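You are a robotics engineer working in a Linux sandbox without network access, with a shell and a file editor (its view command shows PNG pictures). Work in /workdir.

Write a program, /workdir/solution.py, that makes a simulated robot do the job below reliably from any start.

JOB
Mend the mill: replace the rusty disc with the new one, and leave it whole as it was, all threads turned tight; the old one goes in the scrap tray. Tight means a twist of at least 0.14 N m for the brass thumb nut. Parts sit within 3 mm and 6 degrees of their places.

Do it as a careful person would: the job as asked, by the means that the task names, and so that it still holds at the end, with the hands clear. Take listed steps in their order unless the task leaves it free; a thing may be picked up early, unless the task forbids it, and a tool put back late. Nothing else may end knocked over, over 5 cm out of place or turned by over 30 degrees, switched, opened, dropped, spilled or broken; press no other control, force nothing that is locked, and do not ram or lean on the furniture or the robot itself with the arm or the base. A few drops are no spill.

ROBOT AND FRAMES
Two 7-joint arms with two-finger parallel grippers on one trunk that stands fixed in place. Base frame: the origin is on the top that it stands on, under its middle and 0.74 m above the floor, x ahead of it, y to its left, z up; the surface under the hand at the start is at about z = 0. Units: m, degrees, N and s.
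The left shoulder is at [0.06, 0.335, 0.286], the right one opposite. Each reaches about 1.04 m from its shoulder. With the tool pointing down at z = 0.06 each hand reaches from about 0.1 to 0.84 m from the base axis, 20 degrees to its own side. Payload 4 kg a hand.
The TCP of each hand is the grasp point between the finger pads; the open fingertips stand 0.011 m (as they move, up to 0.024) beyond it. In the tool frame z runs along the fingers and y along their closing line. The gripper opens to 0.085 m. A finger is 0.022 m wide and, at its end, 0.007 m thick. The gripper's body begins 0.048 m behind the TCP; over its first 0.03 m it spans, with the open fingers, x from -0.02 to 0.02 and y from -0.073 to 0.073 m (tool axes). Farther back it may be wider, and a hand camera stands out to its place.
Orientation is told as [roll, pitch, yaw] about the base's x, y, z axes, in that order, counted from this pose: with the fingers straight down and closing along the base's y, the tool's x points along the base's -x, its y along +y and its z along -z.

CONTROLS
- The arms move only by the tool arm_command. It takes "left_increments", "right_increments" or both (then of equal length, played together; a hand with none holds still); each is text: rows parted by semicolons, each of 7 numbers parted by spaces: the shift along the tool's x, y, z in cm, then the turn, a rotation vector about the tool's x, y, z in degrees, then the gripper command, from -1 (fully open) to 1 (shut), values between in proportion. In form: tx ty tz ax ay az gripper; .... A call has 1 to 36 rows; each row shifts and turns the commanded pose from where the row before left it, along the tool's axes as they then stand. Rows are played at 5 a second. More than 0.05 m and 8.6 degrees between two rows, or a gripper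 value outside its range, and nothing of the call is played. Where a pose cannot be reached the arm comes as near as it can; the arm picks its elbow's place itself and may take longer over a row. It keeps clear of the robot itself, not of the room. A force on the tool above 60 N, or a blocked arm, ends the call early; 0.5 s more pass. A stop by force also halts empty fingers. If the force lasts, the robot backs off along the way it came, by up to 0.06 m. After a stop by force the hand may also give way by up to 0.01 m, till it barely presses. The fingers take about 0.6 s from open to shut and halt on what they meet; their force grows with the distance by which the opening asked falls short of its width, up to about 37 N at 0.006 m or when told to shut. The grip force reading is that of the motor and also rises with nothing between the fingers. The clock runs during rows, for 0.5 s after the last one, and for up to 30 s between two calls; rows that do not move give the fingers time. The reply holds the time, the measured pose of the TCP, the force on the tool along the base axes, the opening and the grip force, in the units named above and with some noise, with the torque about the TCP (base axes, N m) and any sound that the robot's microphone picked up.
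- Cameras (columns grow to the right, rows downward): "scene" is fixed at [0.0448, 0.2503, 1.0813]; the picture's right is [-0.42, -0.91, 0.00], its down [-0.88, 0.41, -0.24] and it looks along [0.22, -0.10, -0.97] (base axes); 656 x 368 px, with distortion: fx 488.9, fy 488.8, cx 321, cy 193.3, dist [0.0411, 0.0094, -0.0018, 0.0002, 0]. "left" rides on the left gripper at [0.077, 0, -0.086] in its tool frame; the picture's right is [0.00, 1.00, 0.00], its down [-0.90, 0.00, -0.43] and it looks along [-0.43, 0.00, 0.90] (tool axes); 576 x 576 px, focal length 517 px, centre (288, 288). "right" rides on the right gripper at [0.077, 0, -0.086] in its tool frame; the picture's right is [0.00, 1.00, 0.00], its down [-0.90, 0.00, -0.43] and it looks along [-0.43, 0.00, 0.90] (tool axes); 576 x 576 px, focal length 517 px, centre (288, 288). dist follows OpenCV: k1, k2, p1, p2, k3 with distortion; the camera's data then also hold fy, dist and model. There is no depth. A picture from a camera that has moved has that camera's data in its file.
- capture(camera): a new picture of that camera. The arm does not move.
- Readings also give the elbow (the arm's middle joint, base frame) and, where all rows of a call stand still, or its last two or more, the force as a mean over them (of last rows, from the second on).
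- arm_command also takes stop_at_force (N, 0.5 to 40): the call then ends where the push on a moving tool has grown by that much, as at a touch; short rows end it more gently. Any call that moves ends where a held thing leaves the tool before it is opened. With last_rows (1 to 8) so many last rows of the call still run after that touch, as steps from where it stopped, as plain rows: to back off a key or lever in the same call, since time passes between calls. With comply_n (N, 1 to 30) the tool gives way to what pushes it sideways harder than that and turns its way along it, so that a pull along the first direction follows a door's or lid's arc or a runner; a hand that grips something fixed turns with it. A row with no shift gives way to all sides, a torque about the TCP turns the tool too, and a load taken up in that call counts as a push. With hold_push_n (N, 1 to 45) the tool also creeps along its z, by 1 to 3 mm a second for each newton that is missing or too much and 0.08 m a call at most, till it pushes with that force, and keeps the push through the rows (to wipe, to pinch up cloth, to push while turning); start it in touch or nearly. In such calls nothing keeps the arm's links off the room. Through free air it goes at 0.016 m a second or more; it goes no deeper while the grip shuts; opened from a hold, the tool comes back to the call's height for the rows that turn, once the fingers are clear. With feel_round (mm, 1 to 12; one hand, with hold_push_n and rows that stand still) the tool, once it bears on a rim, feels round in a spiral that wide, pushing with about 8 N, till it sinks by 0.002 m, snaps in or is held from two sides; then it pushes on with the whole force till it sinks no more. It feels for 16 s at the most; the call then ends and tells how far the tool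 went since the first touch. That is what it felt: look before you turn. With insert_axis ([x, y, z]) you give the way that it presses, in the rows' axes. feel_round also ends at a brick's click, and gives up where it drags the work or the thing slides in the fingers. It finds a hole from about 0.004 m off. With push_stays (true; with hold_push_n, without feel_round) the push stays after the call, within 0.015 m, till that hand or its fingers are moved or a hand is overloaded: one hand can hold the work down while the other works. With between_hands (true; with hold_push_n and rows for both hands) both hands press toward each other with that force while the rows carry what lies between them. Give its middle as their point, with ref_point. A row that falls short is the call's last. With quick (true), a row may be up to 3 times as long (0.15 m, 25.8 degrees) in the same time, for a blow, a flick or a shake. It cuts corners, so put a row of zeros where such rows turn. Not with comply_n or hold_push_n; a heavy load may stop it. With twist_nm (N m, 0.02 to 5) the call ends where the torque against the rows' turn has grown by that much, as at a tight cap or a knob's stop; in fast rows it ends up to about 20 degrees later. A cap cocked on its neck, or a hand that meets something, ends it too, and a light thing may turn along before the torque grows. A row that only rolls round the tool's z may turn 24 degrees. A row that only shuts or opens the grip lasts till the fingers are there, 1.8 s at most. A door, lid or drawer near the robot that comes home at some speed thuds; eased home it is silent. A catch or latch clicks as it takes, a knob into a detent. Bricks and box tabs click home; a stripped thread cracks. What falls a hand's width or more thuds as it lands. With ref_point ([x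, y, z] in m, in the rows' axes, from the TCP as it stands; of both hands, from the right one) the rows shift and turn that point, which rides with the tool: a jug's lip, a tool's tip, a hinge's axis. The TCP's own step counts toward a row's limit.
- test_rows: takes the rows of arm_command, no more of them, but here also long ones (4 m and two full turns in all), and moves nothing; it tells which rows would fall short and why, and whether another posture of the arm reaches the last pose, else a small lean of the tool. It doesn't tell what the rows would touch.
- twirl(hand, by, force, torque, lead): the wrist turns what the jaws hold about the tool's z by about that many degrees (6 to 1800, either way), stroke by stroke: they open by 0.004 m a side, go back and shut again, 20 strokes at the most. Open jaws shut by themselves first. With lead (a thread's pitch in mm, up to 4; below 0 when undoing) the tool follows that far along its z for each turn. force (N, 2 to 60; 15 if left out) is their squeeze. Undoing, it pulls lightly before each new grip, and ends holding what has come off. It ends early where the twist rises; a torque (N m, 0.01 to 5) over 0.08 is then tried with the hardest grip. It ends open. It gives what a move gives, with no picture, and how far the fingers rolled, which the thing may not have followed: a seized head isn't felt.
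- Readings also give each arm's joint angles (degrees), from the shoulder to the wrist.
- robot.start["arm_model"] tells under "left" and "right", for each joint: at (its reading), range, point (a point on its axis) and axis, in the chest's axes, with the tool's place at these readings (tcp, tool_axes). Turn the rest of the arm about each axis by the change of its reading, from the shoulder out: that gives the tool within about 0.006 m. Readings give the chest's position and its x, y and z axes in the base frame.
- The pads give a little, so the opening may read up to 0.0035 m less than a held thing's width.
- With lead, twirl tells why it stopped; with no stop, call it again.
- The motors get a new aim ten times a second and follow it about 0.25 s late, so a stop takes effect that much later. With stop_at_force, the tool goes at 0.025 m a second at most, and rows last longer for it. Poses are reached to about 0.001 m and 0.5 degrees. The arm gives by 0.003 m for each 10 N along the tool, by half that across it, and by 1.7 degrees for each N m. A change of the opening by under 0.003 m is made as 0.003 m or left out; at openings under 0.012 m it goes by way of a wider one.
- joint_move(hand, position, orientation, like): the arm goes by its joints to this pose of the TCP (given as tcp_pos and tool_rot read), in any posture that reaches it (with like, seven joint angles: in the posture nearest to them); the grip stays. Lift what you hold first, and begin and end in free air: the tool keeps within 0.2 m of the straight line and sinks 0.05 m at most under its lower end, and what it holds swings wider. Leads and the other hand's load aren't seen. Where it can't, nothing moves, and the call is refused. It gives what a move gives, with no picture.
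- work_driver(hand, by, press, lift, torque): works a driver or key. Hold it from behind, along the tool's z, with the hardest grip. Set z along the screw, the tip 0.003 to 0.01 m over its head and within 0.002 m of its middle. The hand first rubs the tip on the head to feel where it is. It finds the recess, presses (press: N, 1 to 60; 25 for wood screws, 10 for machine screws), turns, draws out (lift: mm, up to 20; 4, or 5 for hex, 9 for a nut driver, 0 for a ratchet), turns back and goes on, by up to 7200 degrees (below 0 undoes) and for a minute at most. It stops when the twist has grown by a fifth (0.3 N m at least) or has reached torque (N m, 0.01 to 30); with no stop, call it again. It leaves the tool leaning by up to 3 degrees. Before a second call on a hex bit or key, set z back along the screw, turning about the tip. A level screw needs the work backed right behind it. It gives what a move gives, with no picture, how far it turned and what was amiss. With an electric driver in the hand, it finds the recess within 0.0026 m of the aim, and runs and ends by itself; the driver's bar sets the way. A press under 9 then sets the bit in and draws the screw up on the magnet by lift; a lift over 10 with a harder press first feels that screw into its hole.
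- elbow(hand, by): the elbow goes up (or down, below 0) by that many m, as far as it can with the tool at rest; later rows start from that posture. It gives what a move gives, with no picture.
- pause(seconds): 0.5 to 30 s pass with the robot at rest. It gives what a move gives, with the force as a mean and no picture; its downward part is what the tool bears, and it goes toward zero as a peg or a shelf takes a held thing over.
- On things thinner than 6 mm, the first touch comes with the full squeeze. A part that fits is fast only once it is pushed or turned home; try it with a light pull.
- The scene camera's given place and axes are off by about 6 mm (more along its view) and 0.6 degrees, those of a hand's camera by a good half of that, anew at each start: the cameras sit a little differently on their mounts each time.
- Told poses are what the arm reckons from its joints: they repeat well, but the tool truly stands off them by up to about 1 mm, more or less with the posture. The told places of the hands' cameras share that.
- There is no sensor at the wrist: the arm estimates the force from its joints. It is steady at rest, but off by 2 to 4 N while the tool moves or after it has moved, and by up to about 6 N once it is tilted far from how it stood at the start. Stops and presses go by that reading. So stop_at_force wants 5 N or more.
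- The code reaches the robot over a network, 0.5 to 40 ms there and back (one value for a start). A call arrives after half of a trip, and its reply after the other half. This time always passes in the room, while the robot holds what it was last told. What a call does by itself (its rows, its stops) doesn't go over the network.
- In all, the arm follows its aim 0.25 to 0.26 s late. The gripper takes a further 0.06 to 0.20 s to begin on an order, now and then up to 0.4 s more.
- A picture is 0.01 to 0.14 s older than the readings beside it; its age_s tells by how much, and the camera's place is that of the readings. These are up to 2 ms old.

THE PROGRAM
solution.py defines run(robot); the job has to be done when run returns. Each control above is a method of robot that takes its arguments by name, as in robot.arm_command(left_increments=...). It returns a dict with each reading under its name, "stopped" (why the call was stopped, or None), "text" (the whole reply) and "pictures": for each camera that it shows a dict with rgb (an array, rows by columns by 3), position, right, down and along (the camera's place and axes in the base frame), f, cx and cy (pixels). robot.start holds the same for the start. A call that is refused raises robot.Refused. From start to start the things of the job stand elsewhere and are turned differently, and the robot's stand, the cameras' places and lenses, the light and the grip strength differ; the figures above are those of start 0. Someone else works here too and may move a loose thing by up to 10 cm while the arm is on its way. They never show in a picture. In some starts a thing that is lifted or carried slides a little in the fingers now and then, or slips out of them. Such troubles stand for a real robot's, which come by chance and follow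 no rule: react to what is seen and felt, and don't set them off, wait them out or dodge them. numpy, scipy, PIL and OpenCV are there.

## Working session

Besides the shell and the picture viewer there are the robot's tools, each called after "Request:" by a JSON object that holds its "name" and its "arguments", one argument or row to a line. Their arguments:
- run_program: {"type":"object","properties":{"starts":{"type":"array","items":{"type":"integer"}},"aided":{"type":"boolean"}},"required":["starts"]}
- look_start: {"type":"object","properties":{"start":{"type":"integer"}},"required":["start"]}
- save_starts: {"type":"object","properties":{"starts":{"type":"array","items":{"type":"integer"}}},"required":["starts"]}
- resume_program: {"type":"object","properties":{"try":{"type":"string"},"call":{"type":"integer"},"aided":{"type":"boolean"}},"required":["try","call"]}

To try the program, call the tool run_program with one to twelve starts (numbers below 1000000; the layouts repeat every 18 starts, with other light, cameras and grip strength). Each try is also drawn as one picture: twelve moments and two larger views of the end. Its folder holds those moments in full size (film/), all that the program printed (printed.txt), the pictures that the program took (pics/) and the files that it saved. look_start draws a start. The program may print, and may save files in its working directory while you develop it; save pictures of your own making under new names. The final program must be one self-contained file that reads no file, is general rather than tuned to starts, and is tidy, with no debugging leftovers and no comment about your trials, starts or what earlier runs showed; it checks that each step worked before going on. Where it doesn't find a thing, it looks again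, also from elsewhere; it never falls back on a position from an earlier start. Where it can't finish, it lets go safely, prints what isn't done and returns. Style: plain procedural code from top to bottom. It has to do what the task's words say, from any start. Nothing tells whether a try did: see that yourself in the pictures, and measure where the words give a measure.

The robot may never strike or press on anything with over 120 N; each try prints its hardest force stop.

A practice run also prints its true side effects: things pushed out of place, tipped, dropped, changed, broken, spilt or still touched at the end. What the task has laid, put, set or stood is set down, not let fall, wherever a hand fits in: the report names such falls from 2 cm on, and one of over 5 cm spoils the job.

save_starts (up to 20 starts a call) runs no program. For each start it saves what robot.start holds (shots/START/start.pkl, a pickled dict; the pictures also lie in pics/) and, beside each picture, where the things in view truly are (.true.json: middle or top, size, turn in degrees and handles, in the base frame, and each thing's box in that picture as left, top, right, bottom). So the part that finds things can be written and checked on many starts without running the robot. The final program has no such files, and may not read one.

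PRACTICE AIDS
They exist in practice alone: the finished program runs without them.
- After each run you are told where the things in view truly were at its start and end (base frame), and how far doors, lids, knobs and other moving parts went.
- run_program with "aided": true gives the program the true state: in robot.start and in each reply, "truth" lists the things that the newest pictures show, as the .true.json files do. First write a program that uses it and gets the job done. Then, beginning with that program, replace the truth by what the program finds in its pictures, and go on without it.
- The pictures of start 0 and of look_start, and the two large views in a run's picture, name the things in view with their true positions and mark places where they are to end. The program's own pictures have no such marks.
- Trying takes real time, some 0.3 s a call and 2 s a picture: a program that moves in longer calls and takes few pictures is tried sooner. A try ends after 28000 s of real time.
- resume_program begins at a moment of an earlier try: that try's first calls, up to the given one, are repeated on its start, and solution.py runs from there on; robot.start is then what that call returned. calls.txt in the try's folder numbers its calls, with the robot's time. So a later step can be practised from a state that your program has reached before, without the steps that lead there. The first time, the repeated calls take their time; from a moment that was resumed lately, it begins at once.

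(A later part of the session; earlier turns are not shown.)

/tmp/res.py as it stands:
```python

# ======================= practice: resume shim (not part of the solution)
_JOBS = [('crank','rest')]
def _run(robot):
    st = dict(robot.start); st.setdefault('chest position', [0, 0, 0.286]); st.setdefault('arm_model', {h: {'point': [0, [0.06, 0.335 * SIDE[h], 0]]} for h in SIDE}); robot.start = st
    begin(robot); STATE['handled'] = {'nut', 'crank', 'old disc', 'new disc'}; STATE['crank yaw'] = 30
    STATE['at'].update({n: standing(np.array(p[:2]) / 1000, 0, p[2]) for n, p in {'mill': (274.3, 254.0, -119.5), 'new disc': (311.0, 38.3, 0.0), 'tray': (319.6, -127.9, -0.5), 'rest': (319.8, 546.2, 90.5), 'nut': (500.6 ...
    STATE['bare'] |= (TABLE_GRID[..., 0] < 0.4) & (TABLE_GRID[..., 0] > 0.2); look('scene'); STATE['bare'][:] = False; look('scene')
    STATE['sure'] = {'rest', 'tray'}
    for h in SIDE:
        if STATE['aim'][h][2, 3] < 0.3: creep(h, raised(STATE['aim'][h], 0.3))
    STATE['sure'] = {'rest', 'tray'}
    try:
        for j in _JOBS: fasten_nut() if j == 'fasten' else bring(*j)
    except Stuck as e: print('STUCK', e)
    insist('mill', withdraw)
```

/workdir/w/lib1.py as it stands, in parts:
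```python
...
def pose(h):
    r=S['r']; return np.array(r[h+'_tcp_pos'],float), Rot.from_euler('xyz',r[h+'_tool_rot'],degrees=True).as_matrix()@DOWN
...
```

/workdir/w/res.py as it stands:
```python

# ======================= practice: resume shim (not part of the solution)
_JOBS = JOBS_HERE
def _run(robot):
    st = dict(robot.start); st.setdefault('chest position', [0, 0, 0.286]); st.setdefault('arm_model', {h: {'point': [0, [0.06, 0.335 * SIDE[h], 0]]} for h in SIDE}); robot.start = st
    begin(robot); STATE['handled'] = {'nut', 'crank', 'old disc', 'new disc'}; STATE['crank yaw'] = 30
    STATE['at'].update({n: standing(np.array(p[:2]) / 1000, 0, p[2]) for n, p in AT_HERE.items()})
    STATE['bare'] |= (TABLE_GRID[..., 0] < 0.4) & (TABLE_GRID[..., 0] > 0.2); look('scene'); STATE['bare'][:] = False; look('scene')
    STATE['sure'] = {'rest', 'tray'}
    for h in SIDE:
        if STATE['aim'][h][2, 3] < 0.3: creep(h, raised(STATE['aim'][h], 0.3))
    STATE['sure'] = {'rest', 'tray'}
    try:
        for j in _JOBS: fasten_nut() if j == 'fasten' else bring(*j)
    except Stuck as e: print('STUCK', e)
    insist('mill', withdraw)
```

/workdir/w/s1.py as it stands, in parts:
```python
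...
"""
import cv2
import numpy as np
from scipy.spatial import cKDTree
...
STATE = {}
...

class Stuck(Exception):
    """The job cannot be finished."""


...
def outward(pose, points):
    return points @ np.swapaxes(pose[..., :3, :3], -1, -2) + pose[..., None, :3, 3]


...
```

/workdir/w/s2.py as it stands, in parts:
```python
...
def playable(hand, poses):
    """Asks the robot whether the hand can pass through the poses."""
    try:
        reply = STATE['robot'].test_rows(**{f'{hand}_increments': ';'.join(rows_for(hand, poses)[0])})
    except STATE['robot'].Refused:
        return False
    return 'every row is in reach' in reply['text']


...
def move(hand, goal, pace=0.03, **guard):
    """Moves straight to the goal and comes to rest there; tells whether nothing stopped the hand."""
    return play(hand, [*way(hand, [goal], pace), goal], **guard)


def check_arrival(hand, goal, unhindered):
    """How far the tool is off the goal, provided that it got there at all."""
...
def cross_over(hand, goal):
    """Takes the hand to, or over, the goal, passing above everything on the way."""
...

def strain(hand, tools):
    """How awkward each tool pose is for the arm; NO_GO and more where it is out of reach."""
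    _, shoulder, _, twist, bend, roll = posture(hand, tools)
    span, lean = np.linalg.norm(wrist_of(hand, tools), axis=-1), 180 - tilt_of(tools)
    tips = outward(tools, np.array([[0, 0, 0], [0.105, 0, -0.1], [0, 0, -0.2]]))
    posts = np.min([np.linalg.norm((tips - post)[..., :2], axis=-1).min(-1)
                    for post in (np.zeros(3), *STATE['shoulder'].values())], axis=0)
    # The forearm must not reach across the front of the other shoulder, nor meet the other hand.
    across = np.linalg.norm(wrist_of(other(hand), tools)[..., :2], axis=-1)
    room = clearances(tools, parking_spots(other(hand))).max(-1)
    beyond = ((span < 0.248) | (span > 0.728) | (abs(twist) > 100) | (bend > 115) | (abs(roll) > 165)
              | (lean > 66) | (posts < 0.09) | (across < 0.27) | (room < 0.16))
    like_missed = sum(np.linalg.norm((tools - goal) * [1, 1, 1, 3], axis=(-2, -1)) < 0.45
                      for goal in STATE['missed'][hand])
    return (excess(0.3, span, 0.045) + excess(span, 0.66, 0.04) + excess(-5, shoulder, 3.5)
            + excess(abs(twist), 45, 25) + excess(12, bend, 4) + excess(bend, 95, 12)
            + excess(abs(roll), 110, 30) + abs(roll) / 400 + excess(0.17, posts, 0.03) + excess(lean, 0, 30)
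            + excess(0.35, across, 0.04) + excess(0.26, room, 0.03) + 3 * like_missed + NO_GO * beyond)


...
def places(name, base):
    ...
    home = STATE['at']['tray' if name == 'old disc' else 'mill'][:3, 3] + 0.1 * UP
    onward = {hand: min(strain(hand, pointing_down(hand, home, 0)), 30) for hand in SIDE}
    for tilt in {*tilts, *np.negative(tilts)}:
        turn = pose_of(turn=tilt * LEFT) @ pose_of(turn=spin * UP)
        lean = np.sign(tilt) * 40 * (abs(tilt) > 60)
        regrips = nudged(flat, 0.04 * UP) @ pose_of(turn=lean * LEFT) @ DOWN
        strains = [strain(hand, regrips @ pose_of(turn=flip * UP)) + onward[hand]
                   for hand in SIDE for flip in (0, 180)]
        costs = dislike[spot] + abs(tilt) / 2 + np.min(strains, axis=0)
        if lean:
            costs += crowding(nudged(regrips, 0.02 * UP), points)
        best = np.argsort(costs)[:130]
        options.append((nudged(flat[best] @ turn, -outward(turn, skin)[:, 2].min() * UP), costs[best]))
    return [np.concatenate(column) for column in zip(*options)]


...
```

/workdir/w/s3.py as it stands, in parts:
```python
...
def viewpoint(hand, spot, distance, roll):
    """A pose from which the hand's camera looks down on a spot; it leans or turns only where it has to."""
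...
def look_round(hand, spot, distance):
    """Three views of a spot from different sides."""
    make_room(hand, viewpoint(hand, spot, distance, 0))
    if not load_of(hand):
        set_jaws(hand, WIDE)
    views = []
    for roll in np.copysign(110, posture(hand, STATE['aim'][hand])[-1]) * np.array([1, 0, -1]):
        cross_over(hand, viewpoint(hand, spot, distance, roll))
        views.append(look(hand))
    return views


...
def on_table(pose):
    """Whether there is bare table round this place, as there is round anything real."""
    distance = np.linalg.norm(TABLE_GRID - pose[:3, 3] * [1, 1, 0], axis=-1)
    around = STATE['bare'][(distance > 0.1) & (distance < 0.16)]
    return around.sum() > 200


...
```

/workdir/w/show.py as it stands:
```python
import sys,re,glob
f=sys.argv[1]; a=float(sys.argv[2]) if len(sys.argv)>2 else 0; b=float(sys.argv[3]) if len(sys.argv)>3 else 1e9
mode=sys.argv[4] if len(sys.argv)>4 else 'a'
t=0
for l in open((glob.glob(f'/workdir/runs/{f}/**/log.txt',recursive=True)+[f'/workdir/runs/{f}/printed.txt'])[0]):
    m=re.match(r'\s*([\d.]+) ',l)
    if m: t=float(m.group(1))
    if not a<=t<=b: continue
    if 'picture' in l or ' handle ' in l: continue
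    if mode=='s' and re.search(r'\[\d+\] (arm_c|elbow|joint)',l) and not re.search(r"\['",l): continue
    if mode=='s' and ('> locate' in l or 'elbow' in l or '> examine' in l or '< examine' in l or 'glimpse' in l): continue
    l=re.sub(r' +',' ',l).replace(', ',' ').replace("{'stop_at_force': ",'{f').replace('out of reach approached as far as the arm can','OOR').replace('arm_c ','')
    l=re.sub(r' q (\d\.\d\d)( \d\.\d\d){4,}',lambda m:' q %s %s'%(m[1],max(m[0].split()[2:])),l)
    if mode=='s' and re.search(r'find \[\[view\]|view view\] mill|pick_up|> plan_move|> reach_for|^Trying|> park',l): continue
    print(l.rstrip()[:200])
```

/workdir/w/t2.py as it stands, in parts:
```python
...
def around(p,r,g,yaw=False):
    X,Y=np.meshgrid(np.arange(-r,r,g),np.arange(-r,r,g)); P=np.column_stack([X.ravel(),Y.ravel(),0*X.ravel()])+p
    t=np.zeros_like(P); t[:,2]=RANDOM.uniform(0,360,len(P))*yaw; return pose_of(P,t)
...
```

```bash
cd /workdir && python3 w/show.py 053_start2056 555 570 a | cut -c1-250 | head -20; echo ....; python3 w/show.py 053_start2056 2005 2020 a | cut -c1-250 | head -20; echo; grep -n "plan_move\|plans_for\|Trying again" runs/053_start2056/log.txt | grep -v '> ' | cut -c1-260 | head -60
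```

```text
 555.7 [238] l 19 {f10} [339.9 140.0 108.8] [0.1 0.0 135.0] F [0.2 1.6 1.5] Tz 0.12 w 0.0424 q [33 22 0 123 0 35 11] e [194 247 676]
 555.7 - track [view nut 0.25] = True (339.7 139.7 0.0 y135.0 t0.0) q 0.83 TRUE c(339 141 9) y-62.0 t0 z[0.0 0.018]
 559.9 [240] l 18 {f10} [339.7 139.7 28.2] [0.0 0.1 135.1] F [-1.3 2.2 0.2] Tz 0.02 w 0.0424 q [33 34 0 126 0 19 10] e [258 203 635]
 559.9 - track [view nut 0.25] = True (339.9 139.5 0.0 y135.0 t0.0) q 0.59 s0.59 TRUE c(339 141 9) y-62.0 t0 z[0.0 0.018]
 561.2 [242] l 2 {f10} [339.7 139.6 28.3] [0.0 0.1 135.1] F [-1.1 2.2 0.2] Tz 0.03 w 0.0424 q [33 34 0 126 0 19 10] e [258 203 635]
 562.1 [243] l 1 [339.7 139.6 28.3] [0.1 0.1 135.1] F [-1.1 2.3 0.4] Tz -0.02 w 0.0291 q [33 34 0 126 0 19 10] e [258 203 635]
 562.1 < pick_up = mill 1.7s
 562.1 > locate [mill]
 562.1 > set_down [mill]
 566.1 [244] l 19 {f10} [340.1 139.1 114.0] [0.0 0.2 135.0] F [-2.5 2.5 -0.9] Tz 0.12 w 0.0203 q [33 21 0 122 0 35 10] e [191 250 677] ['stopped in row 19 (left hand): the held thing left the tool; th
 566.1 > recover [nut the nut slipped out of the fingers]
Trying again: the nut slipped out of the fingers.
 567.2 [245] l 1 [340.0 139.1 113.7] [0.0 0.1 135.0] F [-2.1 2.6 -0.6] Tz 0.16 w 0.0424 q [33 21 0 122 0 35 10] e [191 250 677]
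....
2006.0 [639] joint r 1 [370.7 -197.6 109.7] [-3.3 -37.7 118.6] F [1.3 -0.4 1.0] Tz 0.06 w 0.0848 q [-5 34 0 117 -40 56 -24] e [298 -359 632]
2007.1 [640] r 1 [370.7 -197.6 109.6] [-3.3 -37.7 118.6] F [1.3 -0.4 1.0] Tz 0.07 w 0.0419 q [-5 34 0 117 -40 56 -24] e [298 -360 630]
2008.6 [641] r 5 {f10} [370.5 -197.5 92.9] [-3.3 -37.7 118.6] F [0.9 0.8 -1.0] Tz 0.19 w 0.0419 q [-6 37 0 117 -41 54 -22] e [311 -363 622]
2008.6 - track [view nut 0.25] = True (342.7 -134.5 14.7 y-120.3 t91.7) q 0.79 TRUE c(348 -142 15) y27.0 t90 z[-0.007 0.036]
2012.8 [643] r 18 {f10} [350.2 -152.1 30.5] [-3.3 -39.3 118.7] F [1.0 -0.8 -0.8] Tz 0.12 w 0.0419 q [-4 46 -5 121 -51 42 -14] e [363 -360 576]
2013.7 [644] r 2 {f10} [350.5 -152.2 30.6] [-3.3 -39.3 118.7] F [1.0 -0.8 -0.8] Tz 0.11 w 0.0419 q [-4 46 -5 121 -51 42 -14] e [363 -360 576]
2014.6 [645] r 1 [350.4 -152.2 30.6] [-3.3 -39.3 118.7] F [1.2 -1.2 -0.7] Tz 0.1 w 0.0288 q [-4 46 -5 121 -51 42 -14] e [363 -360 576]
2014.6 < pick_up = mill 2.1s
2014.6 > locate [mill]
2014.6 > set_down [mill]
2016.5 [646] r 16 {f10} [350.1 -152.3 65.1] [-3.4 -39.2 118.7] F [1.3 -0.5 -0.3] Tz 0.12 w 0.02 q [-3 40 -4 121 -48 46 -19] e [334 -353 603] ['stopped in row 8 (right hand): the held thing left the to
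2016.5 > recover [nut the nut slipped out of the fingers]
Trying again: the nut slipped out of the fingers.
2017.6 [647] r 1 [350.1 -152.3 65.1] [-3.4 -39.2 118.7] F [1.3 -0.6 -0.4] Tz 0.13 w 0.0419 q [-3 40 -4 121 -48 46 -19] e [334 -353 603]

206: 293.9     < plan_move  = [left (-0.0 -0.0 54.7 y-150.0 t180.0) rest False 0.946 (205.2 18.3 15.0 y90.3 t0.0)]  1.8s
262: 360.3     < plan_move  = [left (5.9 0.0 47.7 y180.0 t142.5) tray False 6.83 (881.5 9.6 4.0 y165.4 t0.0)]  1.6s
312: 435.2     < plan_move  = [left (1.3 0.0 49.6 y180.0 t172.5) mill False 1.4 (495.0 2.5 50.0 y142.8 t0.0)]  
367: 497.3     < plan_move  = [left (-0.0 -0.0 54.7 y-150.0 t180.0) mill False 0.935 (494.8 2.3 55.0 y-7.4 t0.0)]  
410: 542.3     < plan_move  = [left (-0.0 0.0 28.7 y180.0 t180.0) mill False 0.0253 (494.9 2.4 114.0 y142.5 t0.0)]  
427:Trying again: the nut slipped out of the fingers.
469: 649.1     < plan_move  = [left (-1.3 0.0 -9.4 y0.0 t7.5) table False 125 (340.0 140.0 18.0 y-0.0 t180.0)]  7.2s
512: 749.3     < plan_move  = [left (-1.3 0.0 -9.4 y0.0 t7.5) table False 124 (340.0 140.0 18.0 y-0.0 t180.0)]  5.9s
554: 854.8     < plan_move  = [left (-1.3 0.0 -9.4 y0.0 t7.5) table False 124 (340.0 140.0 18.0 y-0.0 t180.0)]  5.9s
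596: 958.6     < plan_move  = [left (-1.3 0.0 -9.4 y0.0 t7.5) table False 126 (340.0 140.0 18.0 y-0.0 t180.0)]  6.8s
638:1064.1     < plan_move  = [left (-1.3 0.0 -9.4 y0.0 t7.5) table False 125 (340.0 140.0 18.0 y-0.0 t180.0)]  6.5s
680:1168.5     < plan_move  = [left (-1.3 0.0 -9.4 y0.0 t7.5) table False 126 (340.0 140.0 18.0 y-0.0 t180.0)]  6.2s
722:1273.1     < plan_move  = [left (-1.3 0.0 -9.4 y0.0 t7.5) table False 124 (340.0 140.0 18.0 y-0.0 t180.0)]  6.7s
764:1377.0     < plan_move  = [left (-1.3 0.0 -9.4 y0.0 t7.5) table False 125 (340.0 140.0 18.0 y-0.0 t180.0)]  6.7s
806:1481.6     < plan_move  = [left (-8.8 0.0 -8.8 y0.0 t45.0) table False 118 (300.0 260.0 19.1 y-90.0 t105.0)]  6.6s
854:1594.9     < plan_move  = [left (17.8 0.0 13.0 y0.0 t82.5) table False 56.1 (260.0 -140.0 7.3 y0.0 t45.0)]  5.3s
907:1726.6     < plan_move  = [right (-0.0 0.0 28.7 y180.0 t180.0) mill False 0.626 (494.7 2.3 114.0 y-142.5 t0.0)]  
952:Trying again: the nut slipped out of the fingers.
995:1877.4     < plan_move  = [right (6.1 0.0 -9.7 y0.0 t37.5) table False 112 (340.0 -140.0 19.1 y-60.0 t105.0)]  4.1s
1040:1972.0     < plan_move  = [right (16.2 0.0 18.7 y180.0 t127.5) mill False 11.4 (493.9 2.6 114.0 y-83.2 t0.0)]  2.0s
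1056:Trying again: the nut slipped out of the fingers.
1090:2060.9     < plan_move  = [right (-0.0 0.0 28.7 y180.0 t180.0) mill False 0.0963 (493.9 2.5 114.0 y-143.2 t0.0)]  
```

```bash
cd /workdir && cat /tmp/eq.py; sed -n 428,472p runs/053_start2056/log.txt | cut -c1-230; sed -n 800,856p runs/053_start2056/log.txt | cut -c1-230
```

```text
# the tidied helpers give the same values as before
import numpy as np
def env(suffix):
    g={}; exec(''.join(open(f'/workdir/w/s{i}.py{suffix}').read() for i in (1,2,3)),g); S=g['STATE']
    S.update({'at':{'mill':g['standing']((0.3,0.17),0,-90),'rest':g['standing']((0.35,0.45)),'tray':g['standing']((0.35,-0.2)),'crank':g['pose_of']((0.45,0.3,0.02),(40,20,0)),'nut':g['standing']((0.2,0))},
      'sure':{'mill','rest','tray'},'bare':np.ones(g['TABLE_GRID'].shape[:2],bool),'missed':{'left':[],'right':[]},'working':'left',
      'shoulder':{'left':np.array([0.06,0.335,0.286]),'right':np.array([0.06,-0.335,0.286])}})
    S['bare'][:,65:80]=False
    out=[g['parking_spots']('left'),g['parking_spots']('right'),g['obstacles']('crank'),g['obstacles'](),*g['pinches_of']('crank'),*g['pinches_of']('old disc'),g['posture']('left',g['pointing_down']('left',np.array([.3,.1,.1]),30))]
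    for n in ('crank','nut'):
        p,c=g['places'](n,'table'); o=np.argsort(c,kind='stable'); out+=[c[o]]
    out+=[np.array([p['cost'] for p in g['plans_for']('left','crank','rest',False,1000)])]
    return out
for a,b in zip(env(''),env('.bak13')): print(a.shape,b.shape,np.allclose(a,b),end='; ')
 567.2     [245] arm_c l 1  [340.0, 139.1, 113.7] [0.0, 0.1, 135.0] F [-2.1, 2.6, -0.6] Tz 0.16 w 0.0424 q [33, 21, 0, 122, 0, 35, 10] e [191, 250, 677] 
 570.6     [246] arm_c l 14 {'stop_at_force': 10} [340.0, 139.3, 174.0] [0.0, 0.2, 135.0] F [-2.6, 1.1, -0.1] Tz -0.17 w 0.0424 q [33, 14, -1, 117, 0, 47, 10] e [149, 277, 693] 
 570.6   > locate [mill] 
 570.6     > examine [mill (494.9 2.4 0.0 y-7.5 t0.0)] 
 570.6       > examine_mill [left [0.495 0.002 0.   ]] 
 571.7         [247] arm_c l 1  [340.0, 139.3, 174.0] [0.0, 0.2, 135.0] F [-2.6, 1.1, 0.0] Tz -0.16 w 0.0851 q [33, 14, -1, 117, 0, 47, 10] e [149, 277, 693] 
 572.9         [248] arm_c l 3 {'stop_at_force': 10} [339.9, 139.2, 182.2] [0.0, 0.2, 135.0] F [-1.7, 0.2, 0.5] Tz -0.03 w 0.0851 q [33, 13, -1, 116, 0, 49, 10] e [145, 280, 695] 
 576.0         [249] joint l 1  [438.4, 58.1, 260.7] [-0.1, 0.1, 83.7] F [-1.7, 1.7, -0.7] Tz -0.09 w 0.0851 q [34, 23, -1, 85, 0, 71, 60] e [202, 240, 672] 
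 579.3         [250] joint l 1  [495.0, 2.4, 339.6] [-0.1, 0.1, 32.7] F [-1.9, -0.5, -0.7] Tz -0.14 w 0.0851 q [36, 33, -1, 54, 0, 91, 110] e [249, 198, 637] 
 579.3         [251] picture left
 585.6         [252] joint l 1  [494.9, 2.7, 339.8] [0.1, 0.1, 142.6] F [-0.6, 1.7, 0.8] Tz 0.0 w 0.0851 q [37, 33, 0, 54, 0, 91, 0] e [247, 196, 638] 
 585.6         [253] picture left
 591.9         [254] joint l 1  [494.7, 2.7, 339.6] [0.1, -0.1, -107.3] F [-1.3, 3.1, -0.2] Tz -0.11 w 0.0851 q [37, 33, 1, 55, 0, 91, -109] e [245, 194, 639] 
 591.9         [255] picture left
 591.9         - find [[view view view] mill [0.495 0.002 0.   ] 0.15] = [(494.7 2.3 -0.5 y0.0 t0.0) 0.983] TRUE c(450 14 59) y-8.0 t0 z[0.0, 0.118] 
 591.9         handle [(494.7 2.3 -0.5 y-7.5 t0.0) 0.3] TRUE c(450 14 59) y-8.0 t0 z[0.0, 0.118]
 591.9         handle [(494.7 2.3 -0.5 y-7.4 t0.0) 0.875] TRUE c(450 14 59) y-8.0 t0 z[0.0, 0.118]
 591.9         handle [(494.7 2.3 -0.5 y-7.5 t0.0) 0.85] TRUE c(450 14 59) y-8.0 t0 z[0.0, 0.118]
 591.9       < examine_mill  = [(494.7 2.3 -0.5 y-7.5 t0.0) 0.983]  
 591.9     < examine  = [(494.7 2.3 -0.5 y-7.5 t0.0) 0.983]  
 591.9   > locate [mill] 
 591.9   > locate [nut] 
 591.9     > examine [nut (340.3 138.9 85.7 y134.9 t0.1)] 
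 596.4       [256] joint l 1  [340.1, 139.3, 229.8] [0.2, -0.1, -105.2] F [0.4, -0.4, 0.6] Tz -0.08 w 0.0851 q [35, 9, 1, 111, 0, 58, -108] e [118, 295, 701] 
 596.4       [257] picture left
 602.7       [258] joint l 1  [340.3, 139.1, 229.7] [-0.3, 0.0, 145.0] F [-1.1, 3.4, -0.2] Tz 0.01 w 0.0851 q [33, 9, 0, 111, 0, 59, 0] e [121, 296, 701] 
 602.7       [259] picture left
 609.0       [260] joint l 1  [340.5, 139.0, 229.6] [0.0, -0.1, 34.8] F [-0.9, 1.4, 0.1] Tz -0.1 w 0.0851 q [30, 9, -4, 111, 0, 59, 110] e [123, 299, 700] 
 609.0       [261] picture left
 609.0       - find [[view view view] nut [0.34  0.139 0.086] 0.15] = [(397.8 147.1 17.1 y95.1 t179.4) 0.784] TRUE c(339 140 9) y-61.0 t0 z[0.0, 0.018] 24.9s
 635.2       [262] joint l 1  [397.9, 146.8, 177.1] [0.3, 0.0, 40.7] F [-0.7, 1.4, -1.0] Tz 0.04 w 0.0851 q [26, 19, -1, 109, 0, 51, 110] e [188, 271, 683] 
 635.2       [263] picture left
 641.5       [264] joint l 1  [397.6, 147.5, 176.8] [0.0, -0.1, 151.1] F [-2.6, 1.3, -1.6] Tz 0.07 w 0.0851 q [29, 19, 1, 109, 0, 51, 1] e [184, 267, 683] 
 641.5       [265] picture left
 642.9       [266] arm_c l 4 {'stop_at_force': 10} [397.9, 147.0, 191.9] [0.0, -0.1, 151.1] F [-1.1, 2.4, -2.6] Tz -0.22 w 0.0851 q [29, 18, 1, 107, 0, 54, 1] e [176, 271, 685] 
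 649.1       [267] joint l 1  [397.9, 147.1, 191.4] [0.1, 0.1, -99.2] F [-1.5, 2.9, -0.1] Tz -0.03 w 0.0851 q [28, 18, 0, 108, 0, 53, -108] e [175, 271, 685] 
 649.1       [268] picture left
 649.1       - find [[view view view] nut [0.398 0.147 0.017] 0.15] = [(397.7 146.8 17.2 y-165.6 t178.4) 0.758] TRUE c(339 140 9) y-61.0 t0 z[0.0, 0.018] 23.2s
 649.1     < examine  = [(397.7 146.8 17.2 y-165.6 t178.4) 0.758]  48.6s
 649.1   > pick_up [nut mill] 
 649.1     > plan_move [nut mill] 
 649.1     < plan_move  = [left (-1.3 0.0 -9.4 y0.0 t7.5) table False 125 (340.0 140.0 18.0 y-0.0 t180.0)]  7.2s
 649.1     > reach_for [left nut (-1.3 0.0 -9.4 y0.0 t7.5)] 
 680.5       [270] arm_c l 4 {'stop_at_force': 10} [397.7, 147.0, 203.2] [0.1, 0.0, -99.3] F [-2.0, 1.8, -1.1] Tz -0.01 w 0.0851 q [28, 16, 0, 107, 0, 55, -108] e [169, 276, 687] 
 682.9       [271] joint l 1  [393.8, 152.4, 203.1] [0.6, -6.1, -60.7] F [-0.3, 0.4, 0.6] Tz -0.01 w 0.0851 q [26, 13, 1, 113, -4, 48, -141] e [147, 293, 696] 
1481.6       [484] joint l 1  [339.9, 139.7, 177.8] [-0.3, -0.1, 35.1] F [2.1, -0.1, -0.6] Tz -0.07 w 0.0851 q [34, 13, 0, 117, 0, 48, 111] e [145, 278, 695] 
1481.6       [485] picture left
1481.6       - find [[view view view] nut [0.34  0.14  0.018] 0.15] = [(341.1 139.5 16.8 y174.3 t179.5) 0.718] TRUE c(340 141 9) y-112.0 t180 z[0.0, 0.018] 25.2s
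1481.6     < examine  = [(341.1 139.5 16.8 y174.3 t179.5) 0.718]  25.4s
1481.6   > pick_up [nut mill] 
1481.6     > plan_move [nut mill] 
1481.6     < plan_move  = [left (-8.8 0.0 -8.8 y0.0 t45.0) table False 118 (300.0 260.0 19.1 y-90.0 t105.0)]  6.6s
1481.6     > reach_for [left nut (-8.8 0.0 -8.8 y0.0 t45.0)] 
1512.8       [487] arm_c l 3 {'stop_at_force': 10} [339.6, 139.7, 185.3] [-0.3, -0.1, 35.1] F [0.3, 0.8, -1.8] Tz 0.1 w 0.0851 q [34, 13, 0, 116, 0, 49, 111] e [141, 281, 696] 
1514.8       [488] joint l 1  [376.3, 141.4, 185.2] [10.3, 19.6, 24.9] F [-0.4, 1.6, -0.8] Tz 0.12 w 0.0851 q [23, 30, 0, 93, -7, 76, 135] e [258, 248, 648] 
1516.7       [489] joint l 1  [405.2, 149.7, 185.6] [0.4, 44.6, 9.6] F [0.1, 2.7, 0.2] Tz 0.05 w 0.0851 q [12, 47, -3, 73, -14, 99, 157] e [365, 267, 568] 
1517.8       [490] arm_c l 1  [405.2, 149.7, 185.4] [0.4, 44.6, 9.6] F [0.1, 2.6, 0.5] Tz 0.05 w 0.0424 q [12, 47, -3, 73, -14, 99, 157] e [365, 267, 568] 
1522.7       [491] arm_c l 22 {'stop_at_force': 10} [404.8, 149.5, 82.4] [0.4, 44.6, 9.6] F [0.0, 1.4, -2.8] Tz -0.04 w 0.0424 q [12, 56, -3, 77, -14, 88, 160] e [403, 258, 519] 
1522.7       [492] picture left
1522.7       - track [view nut 0.25] = True (340.2 139.8 15.1 y-170.7 t179.2) q 0.77 TRUE c(340 141 9) y-112.0 t180 z[0.0, 0.018] 
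1526.9       [493] arm_c l 18 {'stop_at_force': 10} [348.7, 141.0, 24.3] [1.1, 44.7, 10.0] F [-1.5, 2.7, 2.0] Tz 0.1 w 0.0424 q [12, 58, -7, 88, -13, 74, 159] e [411, 256, 505] 
1527.8       [494] arm_c l 2 {'stop_at_force': 10} [348.7, 141.1, 24.3] [1.0, 44.7, 10.0] F [-1.5, 2.5, 2.2] Tz 0.08 w 0.0424 q [12, 58, -7, 88, -13, 74, 159] e [411, 256, 505] 
1528.9     [495] arm_c l 1  [349.4, 140.6, 25.3] [0.8, 44.7, 9.9] F [-0.4, 1.8, 1.6] Tz 0.04 w 0.0301 q [12, 58, -7, 88, -13, 74, 160] e [411, 257, 505] 
1528.9   < pick_up  = table  6.7s
1528.9   > locate [table] 
1528.9   > set_down [table] 
1534.0     [496] arm_c l 23 {'stop_at_force': 10} [348.7, 141.5, 129.3] [1.0, 44.7, 10.0] F [-0.5, 2.7, -1.2] Tz 0.07 w 0.0301 q [12, 47, -8, 88, -13, 85, 156] e [363, 271, 571] 
1535.0     [497] joint l 1  [348.5, 141.4, 129.1] [1.0, 44.7, 10.0] F [-0.1, 2.2, -1.4] Tz 0.09 w 0.0301 q [14, 47, -4, 88, -15, 85, 159] e [358, 257, 572] 
1535.0     [498] picture left
1535.0     - measure_load [view nut] = None (339.8 139.8 119.1 y-170.8 t178.8) held(-0.7 -0.3 13.4 y0.1 t45.7) q 0.88 TRUE c(340 140 113) y-113.0 t180 z[0.104, 0.122] 
1541.5     [499] arm_c l 25 {'stop_at_force': 10} [349.0, 141.3, 246.5] [1.0, 44.7, 10.0] F [-1.0, 1.5, -5.3] Tz -0.24 w 0.0301 q [15, 37, -3, 82, -17, 101, 154] e [308, 268, 621] 
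1545.4     [500] joint l 1  [308.7, 229.8, 246.5] [34.4, -5.2, 54.2] F [0.3, 2.1, -0.4] Tz 0.12 w 0.0301 q [31, 24, 1, 98, 7, 91, 92] e [209, 244, 670] 
1548.9     [501] joint l 1  [299.5, 253.0, 246.2] [0.0, -29.1, 90.2] F [-1.3, 1.3, 0.6] Tz 0.09 w 0.0301 q [44, 10, 1, 115, 21, 76, 37] e [118, 281, 700] 
1548.9     [502] picture left
1548.9     - measure_load [view nut] = None (299.1 258.7 235.1 y-81.9 t105.3) held(0.4 0.4 12.5 y-3.0 t45.6) q 0.49 0.90 TRUE c(299 266 234) y-10.0 t106 z[0.212, 0.256] 
1557.4     [503] arm_c l 36 {'stop_at_force': 10} [300.4, 254.5, 69.5] [1.6, -29.2, 88.7] F [-0.1, 2.0, 0.2] Tz 0.18 w 0.0301 q [44, 33, 2, 127, 28, 43, 24] e [229, 172, 637] 
1559.5     [504] arm_c l 8 {'stop_at_force': 10} [300.9, 254.7, 34.7] [2.3, -29.5, 88.4] F [0.4, 1.4, 1.5] Tz 0.03 w 0.0301 q [44, 39, 3, 127, 30, 38, 21] e [253, 144, 611] 
1560.9     [505] arm_c l 4 {'stop_at_force': 6} [300.7, 253.8, 28.7] [2.2, -29.4, 88.4] F [-0.1, 0.7, 2.4] Tz 0.12 w 0.0301 q [45, 40, 3, 127, 30, 37, 20] e [257, 139, 606] ['stopped in row 4 (left hand): the force on the tool cha
1561.8     [506] arm_c l 1  [300.7, 253.9, 28.7] [2.2, -29.4, 88.4] F [-0.1, 1.0, 2.1] Tz 0.13 w 0.0419 q [45, 40, 3, 127, 30, 37, 20] e [257, 139, 606] 
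1565.9     [507] arm_c l 18 {'stop_at_force': 10} [302.8, 214.2, 98.7] [2.2, -29.4, 88.4] F [0.5, 0.3, -1.1] Tz 0.02 w 0.0419 q [45, 31, -1, 120, 23, 54, 25] e [216, 176, 644] 
1565.9     [508] picture left
1565.9   > locate [mill] 
1565.9   > locate [mill] 
1565.9   > locate [nut] 
1565.9     > examine [nut (300.0 260.0 19.1 y-90.0 t105.0)] 
1567.1       [509] arm_c l 1  [302.8, 214.3, 98.5] [2.2, -29.4, 88.4] F [0.4, 0.2, -1.1] Tz 0.02 w 0.0851 q [45, 31, -1, 120, 23, 54, 25] e [217, 177, 645] 
1572.0       [510] arm_c l 22 {'stop_at_force': 10} [302.7, 214.2, 199.5] [2.2, -29.4, 88.4] F [-1.5, 0.0, 0.0] Tz -0.03 w 0.0851 q [44, 19, -3, 114, 20, 71, 32] e [162, 237, 683] 
1574.7       [511] joint l 1  [297.5, 239.9, 199.3] [9.7, -11.4, 70.4] F [-0.3, 0.6, -2.1] Tz -0.1 w 0.0851 q [29, 9, -1, 120, 10, 62, 71] e [125, 299, 699] 
1577.4       [512] joint l 1  [300.0, 259.9, 199.2] [0.1, 0.0, 52.6] F [0.3, 2.7, -0.3] Tz -0.08 w 0.0851 q [17, 0, 1, 128, 0, 51, 111] e [67, 332, 706] 
1577.4       [513] picture left
1582.4       [514] arm_c l 22 {'stop_at_force': 10} [300.0, 260.1, 303.4] [0.1, -0.1, 52.6] F [2.0, 1.8, -2.6] Tz -0.16 w 0.0851 q [17, -6, 1, 113, 0, 73, 111] e [13, 350, 704] 
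1588.6       [515] joint l 1  [300.0, 260.1, 303.7] [0.2, -0.1, 162.6] F [-1.0, 0.8, 0.1] Tz 0.13 w 0.0851 q [16, -6, 0, 113, 0, 73, 1] e [12, 349, 703] 
1588.6       [516] picture left
1594.9       [517] joint l 1  [300.2, 260.1, 299.3] [0.1, -0.2, -87.4] F [0.0, 2.0, -1.3] Tz 0.08 w 0.0851 q [15, -6, 0, 114, 0, 72, -108] e [12, 349, 703] 
1594.9       [518] picture left
1594.9       - find [[view view view] nut [0.3   0.26  0.019] 0.15] = [(298.7 253.3 15.6 y-174.6 t89.0) 0.583] TRUE c(298 263 15) y-2.0 t90 z[-0.005, 0.035] 23.6s
1594.9     < examine  = [(298.7 253.3 15.6 y-174.6 t89.0) 0.583]  23.9s
1594.9   > pick_up [nut mill] 
1594.9     > plan_move [nut mill] 
1594.9     < plan_move  = [left (17.8 0.0 13.0 y0.0 t82.5) table False 56.1 (260.0 -140.0 7.3 y0.0 t45.0)]  5.3s
1594.9     > reach_for [left nut (17.8 0.0 13.0 y0.0 t82.5)] 
1625.0       [520] arm_c l 3 {'stop_at_force': 10} [300.1, 260.0, 304.9] [0.1, -0.2, -87.4] F [0.8, 1.6, -2.0] Tz 0.04 w 0.0851 q [15, -7, 0, 113, 0, 73, -108] e [10, 349, 703] 
```

```bash
cd /workdir && for i in 1 2 3; do cp w/s$i.py w/s$i.py.bak15; done && python3 - <<'E'
def sub(f,a,b):
    s=open(f).read(); assert s.count(a)==1,(f,a,s.count(a)); open(f,'w').write(s.replace(a,b))
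sub('w/s1.py','''import cv2
import numpy''','''from contextlib import suppress

import cv2
import numpy''')
sub('w/s1.py','''class Stuck(Exception):''','''class OutOfReach(Trouble):
    """The robot will not take a hand to a pose."""


class Stuck(Exception):''')
sub('w/s2.py','''    except STATE['robot'].Refused:
        check_arrival(hand, goal, playable(hand, [goal]) and move(hand, goal))
''','''    except STATE['robot'].Refused as refusal:
        if not playable(hand, [goal]):
            STATE['missed'][hand].append(goal)
            raise OutOfReach(f'the {hand} hand cannot get to where it is needed') from refusal
        check_arrival(hand, goal, move(hand, goal))
''')
sub('w/s2.py','''def strain(hand, tools):''','''def from_posts(points):
    """The level distance of each point from the robot's own posts: its trunk and the feet of its arms."""
    posts = np.array([np.zeros(3), *STATE['shoulder'].values()])
    return np.linalg.norm((points[..., None, :] - posts)[..., :2], axis=-1).min(-1)


def strain(hand, tools):''')
sub('w/s2.py','''    tips = outward(tools, np.array([[0, 0, 0], [0.105, 0, -0.1], [0, 0, -0.2]]))
    posts = np.min([np.linalg.norm((tips - post)[..., :2], axis=-1).min(-1)
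                    for post in (np.zeros(3), *STATE['shoulder'].values())], axis=0)
''','''    posts = from_posts(outward(tools, np.array([[0, 0, 0], [0.105, 0, -0.1], [0, 0, -0.2]]))).min(-1)
''')
sub('w/s2.py','''        costs = dislike[spot] + abs(tilt) / 2 + np.min(strains, axis=0)
''','''        # Upside down once more, a part gains nothing but a better spot, so that is the last resort.
        costs = dislike[spot] + abs(tilt) / 2 + 100 * (abs(tilt) == 180) + np.min(strains, axis=0)
''')
sub('w/s3.py','''    """Three views of a spot from different sides."""''','''    """Three views of a spot from different sides, as far as the hand can get to them."""''')
sub('w/s3.py','''        cross_over(hand, viewpoint(hand, spot, distance, roll))
        views''','''        with suppress(OutOfReach):
            cross_over(hand, viewpoint(hand, spot, distance, roll))
        views''')
sub('w/s3.py','''    """Whether there is bare table round this place, as there is round anything real."""''','''    """Whether this place has bare table round it, like anything real, and is no part of the robot."""''')
sub('w/s3.py','''    return around.sum() > 200
''','''    return around.sum() > 200 and from_posts(pose[:3, 3]) > 0.08
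''')
E
cat w/bd.sh; cat w/build.sh; cat w/dbg.py | head -120; python3 - <<'E'
s=open('/tmp/eq.py').read().replace('.bak13','.bak15'); exec(s)
E
```

```text
#!/bin/bash
# bd.sh "drops dict" seed
cd /workdir; sed -e "s/DROPS_HERE/$1/" -e "s/SEED_HERE/$2/" w/drop.py > /tmp/drop.py; w/build.sh w/dbg.py /tmp/drop.py
#!/bin/bash
# build.sh [extra files...] : solution.py = program + extras
cd /workdir; cat w/s1.py w/s2.py w/s3.py "$@" > solution.py; python3 -c "import ast;ast.parse(open('solution.py').read())" && python3 -c "exec(open('solution.py').read())" && wc -l solution.py


# ======================= practice logging (not part of the solution)
import time as _time, traceback as _tb
_T = {}; _NAMES = {'food mill bowl': 'mill', 'new disc': 'new disc', 'mill crank': 'crank', 'brass thumb nut': 'nut', 'rusty disc': 'old disc', 'scrap tray': 'tray', 'crank rest': 'rest'}
_D = {'depth': 0, 'n': 0, 'robot': None}
import builtins as _b
def _fprint(*a, **k):
    with open('log.txt', 'a') as f: _b.print(*a, file=f)
def print(*a, **k):
    _fprint(*a); _b.print('%.0f' % STATE.get('reply', {}).get('t', 0), *a, flush=True)
def _f(p):
    if isinstance(p, np.ndarray) and p.shape == (4, 4): return '(%.1f %.1f %.1f y%.1f t%.1f)' % (*(p[:3, 3] * 1000), heading(p[:3, 0]), tilt_of(p))
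    if isinstance(p, np.ndarray): return str(np.round(p, 3)) if p.size < 7 else 'arr%s' % (p.shape,)
    if isinstance(p, dict): return _f([p[k] for k in ('hand', 'grip', 'stop', 'pinch', 'cost', 'end')]) if 'pinch' in p else 'view'
    if isinstance(p, (list, tuple)): return '[' + ' '.join(_f(q) for q in p[:7]) + ']'
    if isinstance(p, (float, np.floating)): return '%.3g' % p
    return str(p)
def _log(*a): _fprint('%6.1f' % STATE.get('reply', {}).get('t', 0), '  ' * _D['depth'] + ' '.join(str(x) for x in a), flush=True)
def _tr(name):
    t = _T.get(name)
    return '' if not t else 'TRUE c(%.0f %.0f %.0f) y%s t%s z%s' % (*(np.array(t['centre']) * 1000), t['yaw'], t['tilt'], t['foot_top_z'])
def _wrap(fn, enter=False, after=None):
    g = globals()[fn]
    def w(*a, **k):
        if enter: _log('>', fn, _f(a), k or '')
        _D['depth'] += enter; t0 = _time.process_time()
        try: r = g(*a, **k)
        finally: _D['depth'] -= enter
        dt = _time.process_time() - t0
        if not enter or r is not None: _log('<' if enter else '-', fn, '' if enter else _f(a), '=', _f(r), after(*a) if after else '', '%.1fs' % dt if dt > 1.5 else '')
        return r
    globals()[fn] = w
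class _Robot:
    def __init__(s, r): s.r = r; s.start = r.start; s.Refused = r.Refused
    def __getattr__(s, n):
        def call(**k):
            if n == 'arm_command' and 'hook' in _D: _D['hook'](s.r, k)
            try: r = getattr(s.r, n)(**k); _D['n'] += 1
            except s.Refused as e: _log('REFUSED', n, str(e)[:200], _f([np.array(v) for v in k.values() if isinstance(v, list)])); raise
            for t in r.get('truth', []):
                if 'centre' in t and t['name'] in _NAMES: _T[_NAMES[t['name']]] = t
            if n == 'capture': _log('[%d] picture' % _D['n'], k['camera'])
            elif n == 'test_rows':
                if 'every row' not in r['text']: _log('[%d] test_rows' % _D['n'], r['text'][:300].replace('\n', ' | '))
            else:
                h = k.get('hand') or [x for x in SIDE if x + '_increments' in k][0]
                ex = [l[:110] for l in r['text'].split('\n') if not l.startswith(('left_', 'right_', 'chest', 't:')) and 'joints allow' not in l and not (l.startswith(('hardest', 'stops so')) and l in _D.setdefault('said', set()) or _D.setdefault('said', set()).add(l)) and not l.startswith('truth')]
                _fprint('%6.1f' % r['t'], '  ' * _D['depth'] + '[%d]' % _D['n'], n[:5], h[0], len(k.get(h + '_increments', '').split(';')), {a: b for a, b in k.items() if 'incr' not in a and a not in ('hand', 'position', 'orientation', 'like')} or '', np.round(np.array(r[h + '_tcp_pos']) * 1000, 1).tolist(), r[h + '_tool_rot'], 'F', r[h + '_contact_force'], 'Tz', r[h + '_torque'][2], 'w', r[h + '_grip_width'], 'q', [int(q) for q in r[h + '_joint angles']], 'e', [int(1000 * q) for q in r[h + '_elbow']], ex or '', flush=True)
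            return r
        return call
for _n in ('survey', 'bring', 'locate', 'examine', 'examine_mill', 'pick_up', 'unscrew', 'reach_for', 'set_down', 'tighten', 'withdraw', 'find_crank', 'plan_move', 'park', 'recover', 'glimpses'): _wrap(_n, True)
_wrap('find', after=lambda v, n, *a: _tr(n))
_wrap('calibrate', after=lambda v, m: '%s %s' % (np.round(STATE['mount'][v[0]['camera']][:3, 3] * 1000, 2), np.round(Rotation.from_matrix(STATE['mount'][v[0]['camera']][:3, :3]).as_rotvec(degrees=True), 2)))
_refine, _search = refine, search
def refine(v, n, *a):
    r = _refine(v, n, *a); _D['q'] = _D.get('q', []) + ['%.2f' % r[1]]; return r
def search(v, n, *a):
    q = _D.get('q', []); r = _search(v, n, *a); _D['q'] = q + ['s%.2f' % r[1]]
    if n == 'handle': _log('handle', _f(r), _tr('mill'))
    return r
def _qs(): q = _D.get('q', []); return 'q ' + ' '.join(q if len(q) < 3 else [q[0], max(q[1:])])
for _n, _a in (('track', lambda v, n, *a: _f(STATE['at'][n]) + ' ' + _qs() + ' ' + _tr(n)), ('measure_load', lambda v, n: _f(STATE['at'][n]) + ' held' + _f(STATE['load']['held']) + ' ' + _qs() + ' ' + _tr(n))):
    def _mk(g):
        def w(*a):
            _D['q'] = []; return g(*a)
        return w
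    globals()[_n] = _mk(globals()[_n]); _wrap(_n, after=_a)
_recover0 = recover
def recover(name, trouble):
    _D['same'] = [t for t in _D.get('same', []) if t == str(trouble)] + [str(trouble)]
    if len(_D['same']) > 2 and 'slipped' not in str(trouble): _D['same'] = []; raise Stuck('PRACTICE CUT: ' + str(trouble))
    _recover0(name, trouble)
_run = run
def run(robot):
    try: _run(_Robot(robot))
    except Exception: print(_tb.format_exc())
(4, 3) (4, 3) True; (1, 3) (1, 3) True; (2535, 3) (2535, 3) True; (3163, 3) (3163, 3) True; (756, 4, 4) (756, 4, 4) True; (756, 4, 4) (756, 4, 4) True; (756,) (756,) True; (126, 4, 4) (126, 4, 4) True; (126, 4, 4) (126, 4, 4) True; (126,) (126,) True; (6,) (6,) True; (1170,) (1170,) True; (1690,) (1690,) False; (12,) (12,) True; 
```

```bash
cd /workdir && cat w/br.py; cat w/drop.py; w/build.sh w/dbg.py
```

```text
# br.py RUN T "jobs" : build a resume program for the moment T of RUN; prints the call number
import sys,re,subprocess
run,t,jobs=sys.argv[1],float(sys.argv[2]),sys.argv[3]
at={}; call=None
for l in open(f'/workdir/runs/{run}/log.txt'):
    m=re.match(r'\s*([\d.]+) ',l)
    if m and float(m[1])>t+4: break
    m=re.search(r'find \[.*\] (mill|tray|rest|new disc|old disc|crank|nut) \[.*= \[\((\S+) (\S+) \S+ y(\S+) .*\) ([\d.]+)\]',l)
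    if m and float(m[5])>0.55 and (m[1]!='mill' or 'mill' not in at): at[m[1]]=(float(m[2]),float(m[3]),float(m[4]))
    m=re.search(r'(?:track|measure_load) \[view (mill|tray|rest|new disc|old disc|crank|nut)[ \d.]*\] = (?:True|None) \((\S+) (\S+) \S+ y(\S+) ',l)
    if m: at[m[1]]=(float(m[2]),float(m[3]),float(m[4]))
    m=re.match(r'\s+now (.*) TRUE c\((\S+) (\S+) ',l)
    if m: at[m[1]]=(float(m[2]),float(m[3]),0)
for l in open(f'/workdir/runs/{run}/calls.txt'):
    p=l.split()
    if p[0].isdigit() and float(p[1])<=t+0.05 and p[3]!='capture': call=p[0]
open('/tmp/res.py','w').write(open('/workdir/w/res.py').read().replace('JOBS_HERE',jobs).replace('AT_HERE',repr(at)))
subprocess.run(['/workdir/w/build.sh','w/dbg.py','/tmp/res.py']); print(call,at)

# ======================= practice: provoked drops (not part of the solution)
_DROPS = DROPS_HERE
_set_down = set_down
def set_down(base):
    hand, name = STATE['load']['hand'], STATE['load']['name']
    if 'rng' not in _D: _D['rng'] = np.random.default_rng(int(abs(STATE['robot'].start['pictures']['scene']['position'][0]) * 1e7) + SEED_HERE)
    rng = _D['rng']; key = name + '>' + base; chance, where = _DROPS.pop(key, (0, 0))
    if rng.random() < chance:
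        where = rng.choice(where.split())
        level = safe_level(hand, STATE['aim'][hand][None])
        if where == 'lift':
            z0 = STATE['aim'][hand][2, 3]
            creep(hand, raised(STATE['aim'][hand], level - rng.uniform(0, 0.25) * (level - z0)))
        else:
            cross_over(hand, STATE['aim'][hand]); look(hand)
            poses, costs = easiest(hand, *places(name, base), np.linalg.inv(STATE['load']['held'])[None], obstacles(without=name))
            goal = poses[0] @ np.linalg.inv(STATE['load']['held']); make_room(hand, goal)
            path_ = route(hand, STATE['aim'][hand], goal); goal = raised(goal, safe_level(hand, path_))
            path_ = route(hand, raised(STATE['aim'][hand], goal[2, 3]), goal)
            cross_over(hand, path_[-1] if where == 'hover' else path_[rng.integers(2, 22)])
        print('PROVOKED', key, where, _f(STATE['at'][name]))
        set_jaws(hand, HOLDS[name][0] + 0.004); set_jaws(hand, HOLDS[name][0] - 0.01)
        STATE['load'] = {}
        raise Trouble('provoked (still between the fingers)')
    return _set_down(base)
_recover = recover
def recover(name, trouble):
    _recover(name, trouble)
    if 'slipped' in str(trouble) or 'provoked' in str(trouble):
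        STATE['robot'].capture(camera=STATE['working']); m = STATE['at']['mill']
        print('   now', name, _tr(name), 'mill', _f(m))
1689 solution.py
```

Request:
{"name": "run_program", "arguments": {
  "starts": [2069],
  "aided": true
}}

```text
start 2069: the program ran to its end; ended at 1167 s after 397 calls; force stops 0; side effects: none; picture: runs/054_start2069/film.png
truly, at the start (base frame, m): food mill bowl middle [0.32, 0.188, 0.059], turned -129.0 degrees; new disc middle [0.214, -0.067, 0.025], turned -13.0 degrees; mill crank middle [0.28, 0.146, 0.098], turned -129.0 degrees; brass thumb nut middle [0.288, 0.156, 0.116], turned -129.0 degrees; rusty disc middle [0.288, 0.156, 0.075], turned -129.0 degrees; scrap tray top [0.36, -0.23, 0.004], turned -90.0 degrees; scrap tray middle [0.36, -0.23, 0.011], turned -90.0 degrees; leaflet middle [0.635, 0.251, 0.133], turned -80.0 degrees
truly, at the end (base frame, m): food mill bowl middle [0.309, 0.174, 0.059], turned -133.0 degrees; new disc middle [0.275, 0.144, 0.075], turned -112.0 degrees; mill crank middle [0.266, 0.134, 0.098], turned -132.0 degrees; brass thumb nut middle [0.274, 0.144, 0.116], turned 96.0 degrees; rusty disc middle [0.36, -0.23, 0.029], turned -75.0 degrees; scrap tray top [0.36, -0.23, 0.004], turned -90.0 degrees; crank rest middle [0.371, 0.445, 0.03], turned -90.0 degrees; scrap tray middle [0.36, -0.23, 0.011], turned -90.0 degrees; leaflet middle [0.635, 0.251, 0.133], turned -80.0 degrees
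658 Trying again: the nut slipped out of the fingers.
1163 The mill is mended.
```

```bash
cd /workdir && grep -n "TRUE c(3[01][0-9] 1[78][0-9] 59)" runs/054_start2069/log.txt | sed -E 's/.*: *([0-9.]+) .*TRUE (.*)/\1 \2/' | awk '{k=$2$3$4$5; if(k!=p)print; p=k}'; python3 w/br.py 053_start2056 645 "[('nut','mill'),'fasten']"
```

```text
160.9 c(319 187 59) y-129.0 t0 z[0.0, 0.118] 
216.7 c(318 187 59) y-128.0 t0 z[0.0, 0.118] 
234.8 c(318 186 59) y-128.0 t0 z[0.0, 0.118] 
254.6 c(317 186 59) y-128.0 t0 z[0.0, 0.118] 
279.5 c(316 178 59) y-126.0 t0 z[0.0, 0.118] 
304.2 c(315 177 59) y-125.0 t0 z[0.0, 0.118] 
923.8 c(315 176 59) y-125.0 t0 z[0.0, 0.118] 
970.3 c(315 176 59) y-126.0 t0 z[0.0, 0.118] 
1001.2 c(313 176 59) y-127.0 t0 z[0.0, 0.118] 
1032.0 c(312 176 59) y-128.0 t0 z[0.0, 0.118] 
1063.1 c(311 175 59) y-129.0 t0 z[0.0, 0.118] 
1093.6 c(310 175 59) y-130.0 t0 z[0.0, 0.118] 
1131.2 c(308 174 59) y-132.0 t0 z[0.0, 0.118] 
1150.1 c(309 174 59) y-133.0 t0 z[0.0, 0.118] 
1705 solution.py
266 {'mill': (494.9, 2.4, -7.5), 'new disc': (495.0, 2.0, 142.8), 'tray': (881.5, 9.9, 90.4), 'rest': (205.3, 17.1, -179.8), 'nut': (397.8, 147.1, 95.1), 'crank': (494.4, 1.8, -7.3), 'old disc': (882.7, 8.6, 165.4)}
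```

Request:
{"name": "resume_program", "arguments": {
  "try": "053_start2056",
  "call": 266,
  "aided": true
}}

```text
start 2056: the program ran to its end; ended at 1595 s after 267 calls; force stops 0; side effects: none; picture: runs/055_start2056/film.png
truly, at the start (base frame, m): food mill bowl middle [0.451, 0.015, 0.059], turned -8.0 degrees; new disc middle [0.703, -0.008, 0.025], turned 106.0 degrees; mill crank middle [0.508, 0.003, 0.098], turned -8.0 degrees; brass thumb nut middle [0.495, 0.005, 0.116], turned -8.0 degrees; rusty disc middle [0.495, 0.005, 0.075], turned -8.0 degrees; scrap tray top [0.88, 0.01, 0.004], turned 0.0 degrees; leaflet middle [0.597, 0.307, 0.133], turned 5.0 degrees; crank rest middle [0.205, 0.02, 0.03], turned 0.0 degrees
truly, at the end (base frame, m): food mill bowl middle [0.452, 0.014, 0.059], turned -8.0 degrees; new disc middle [0.495, 0.003, 0.075], turned 100.0 degrees; mill crank middle [0.509, 0.001, 0.098], turned -8.0 degrees; brass thumb nut middle [0.496, 0.003, 0.116], turned -16.0 degrees; rusty disc middle [0.882, 0.009, 0.029], turned 89.0 degrees; scrap tray top [0.88, 0.01, 0.004], turned 0.0 degrees; leaflet middle [0.597, 0.307, 0.133], turned 5.0 degrees
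1145 Trying again: the nut slipped out of the fingers.
1181 Trying again: the left hand was held up on its way.
```

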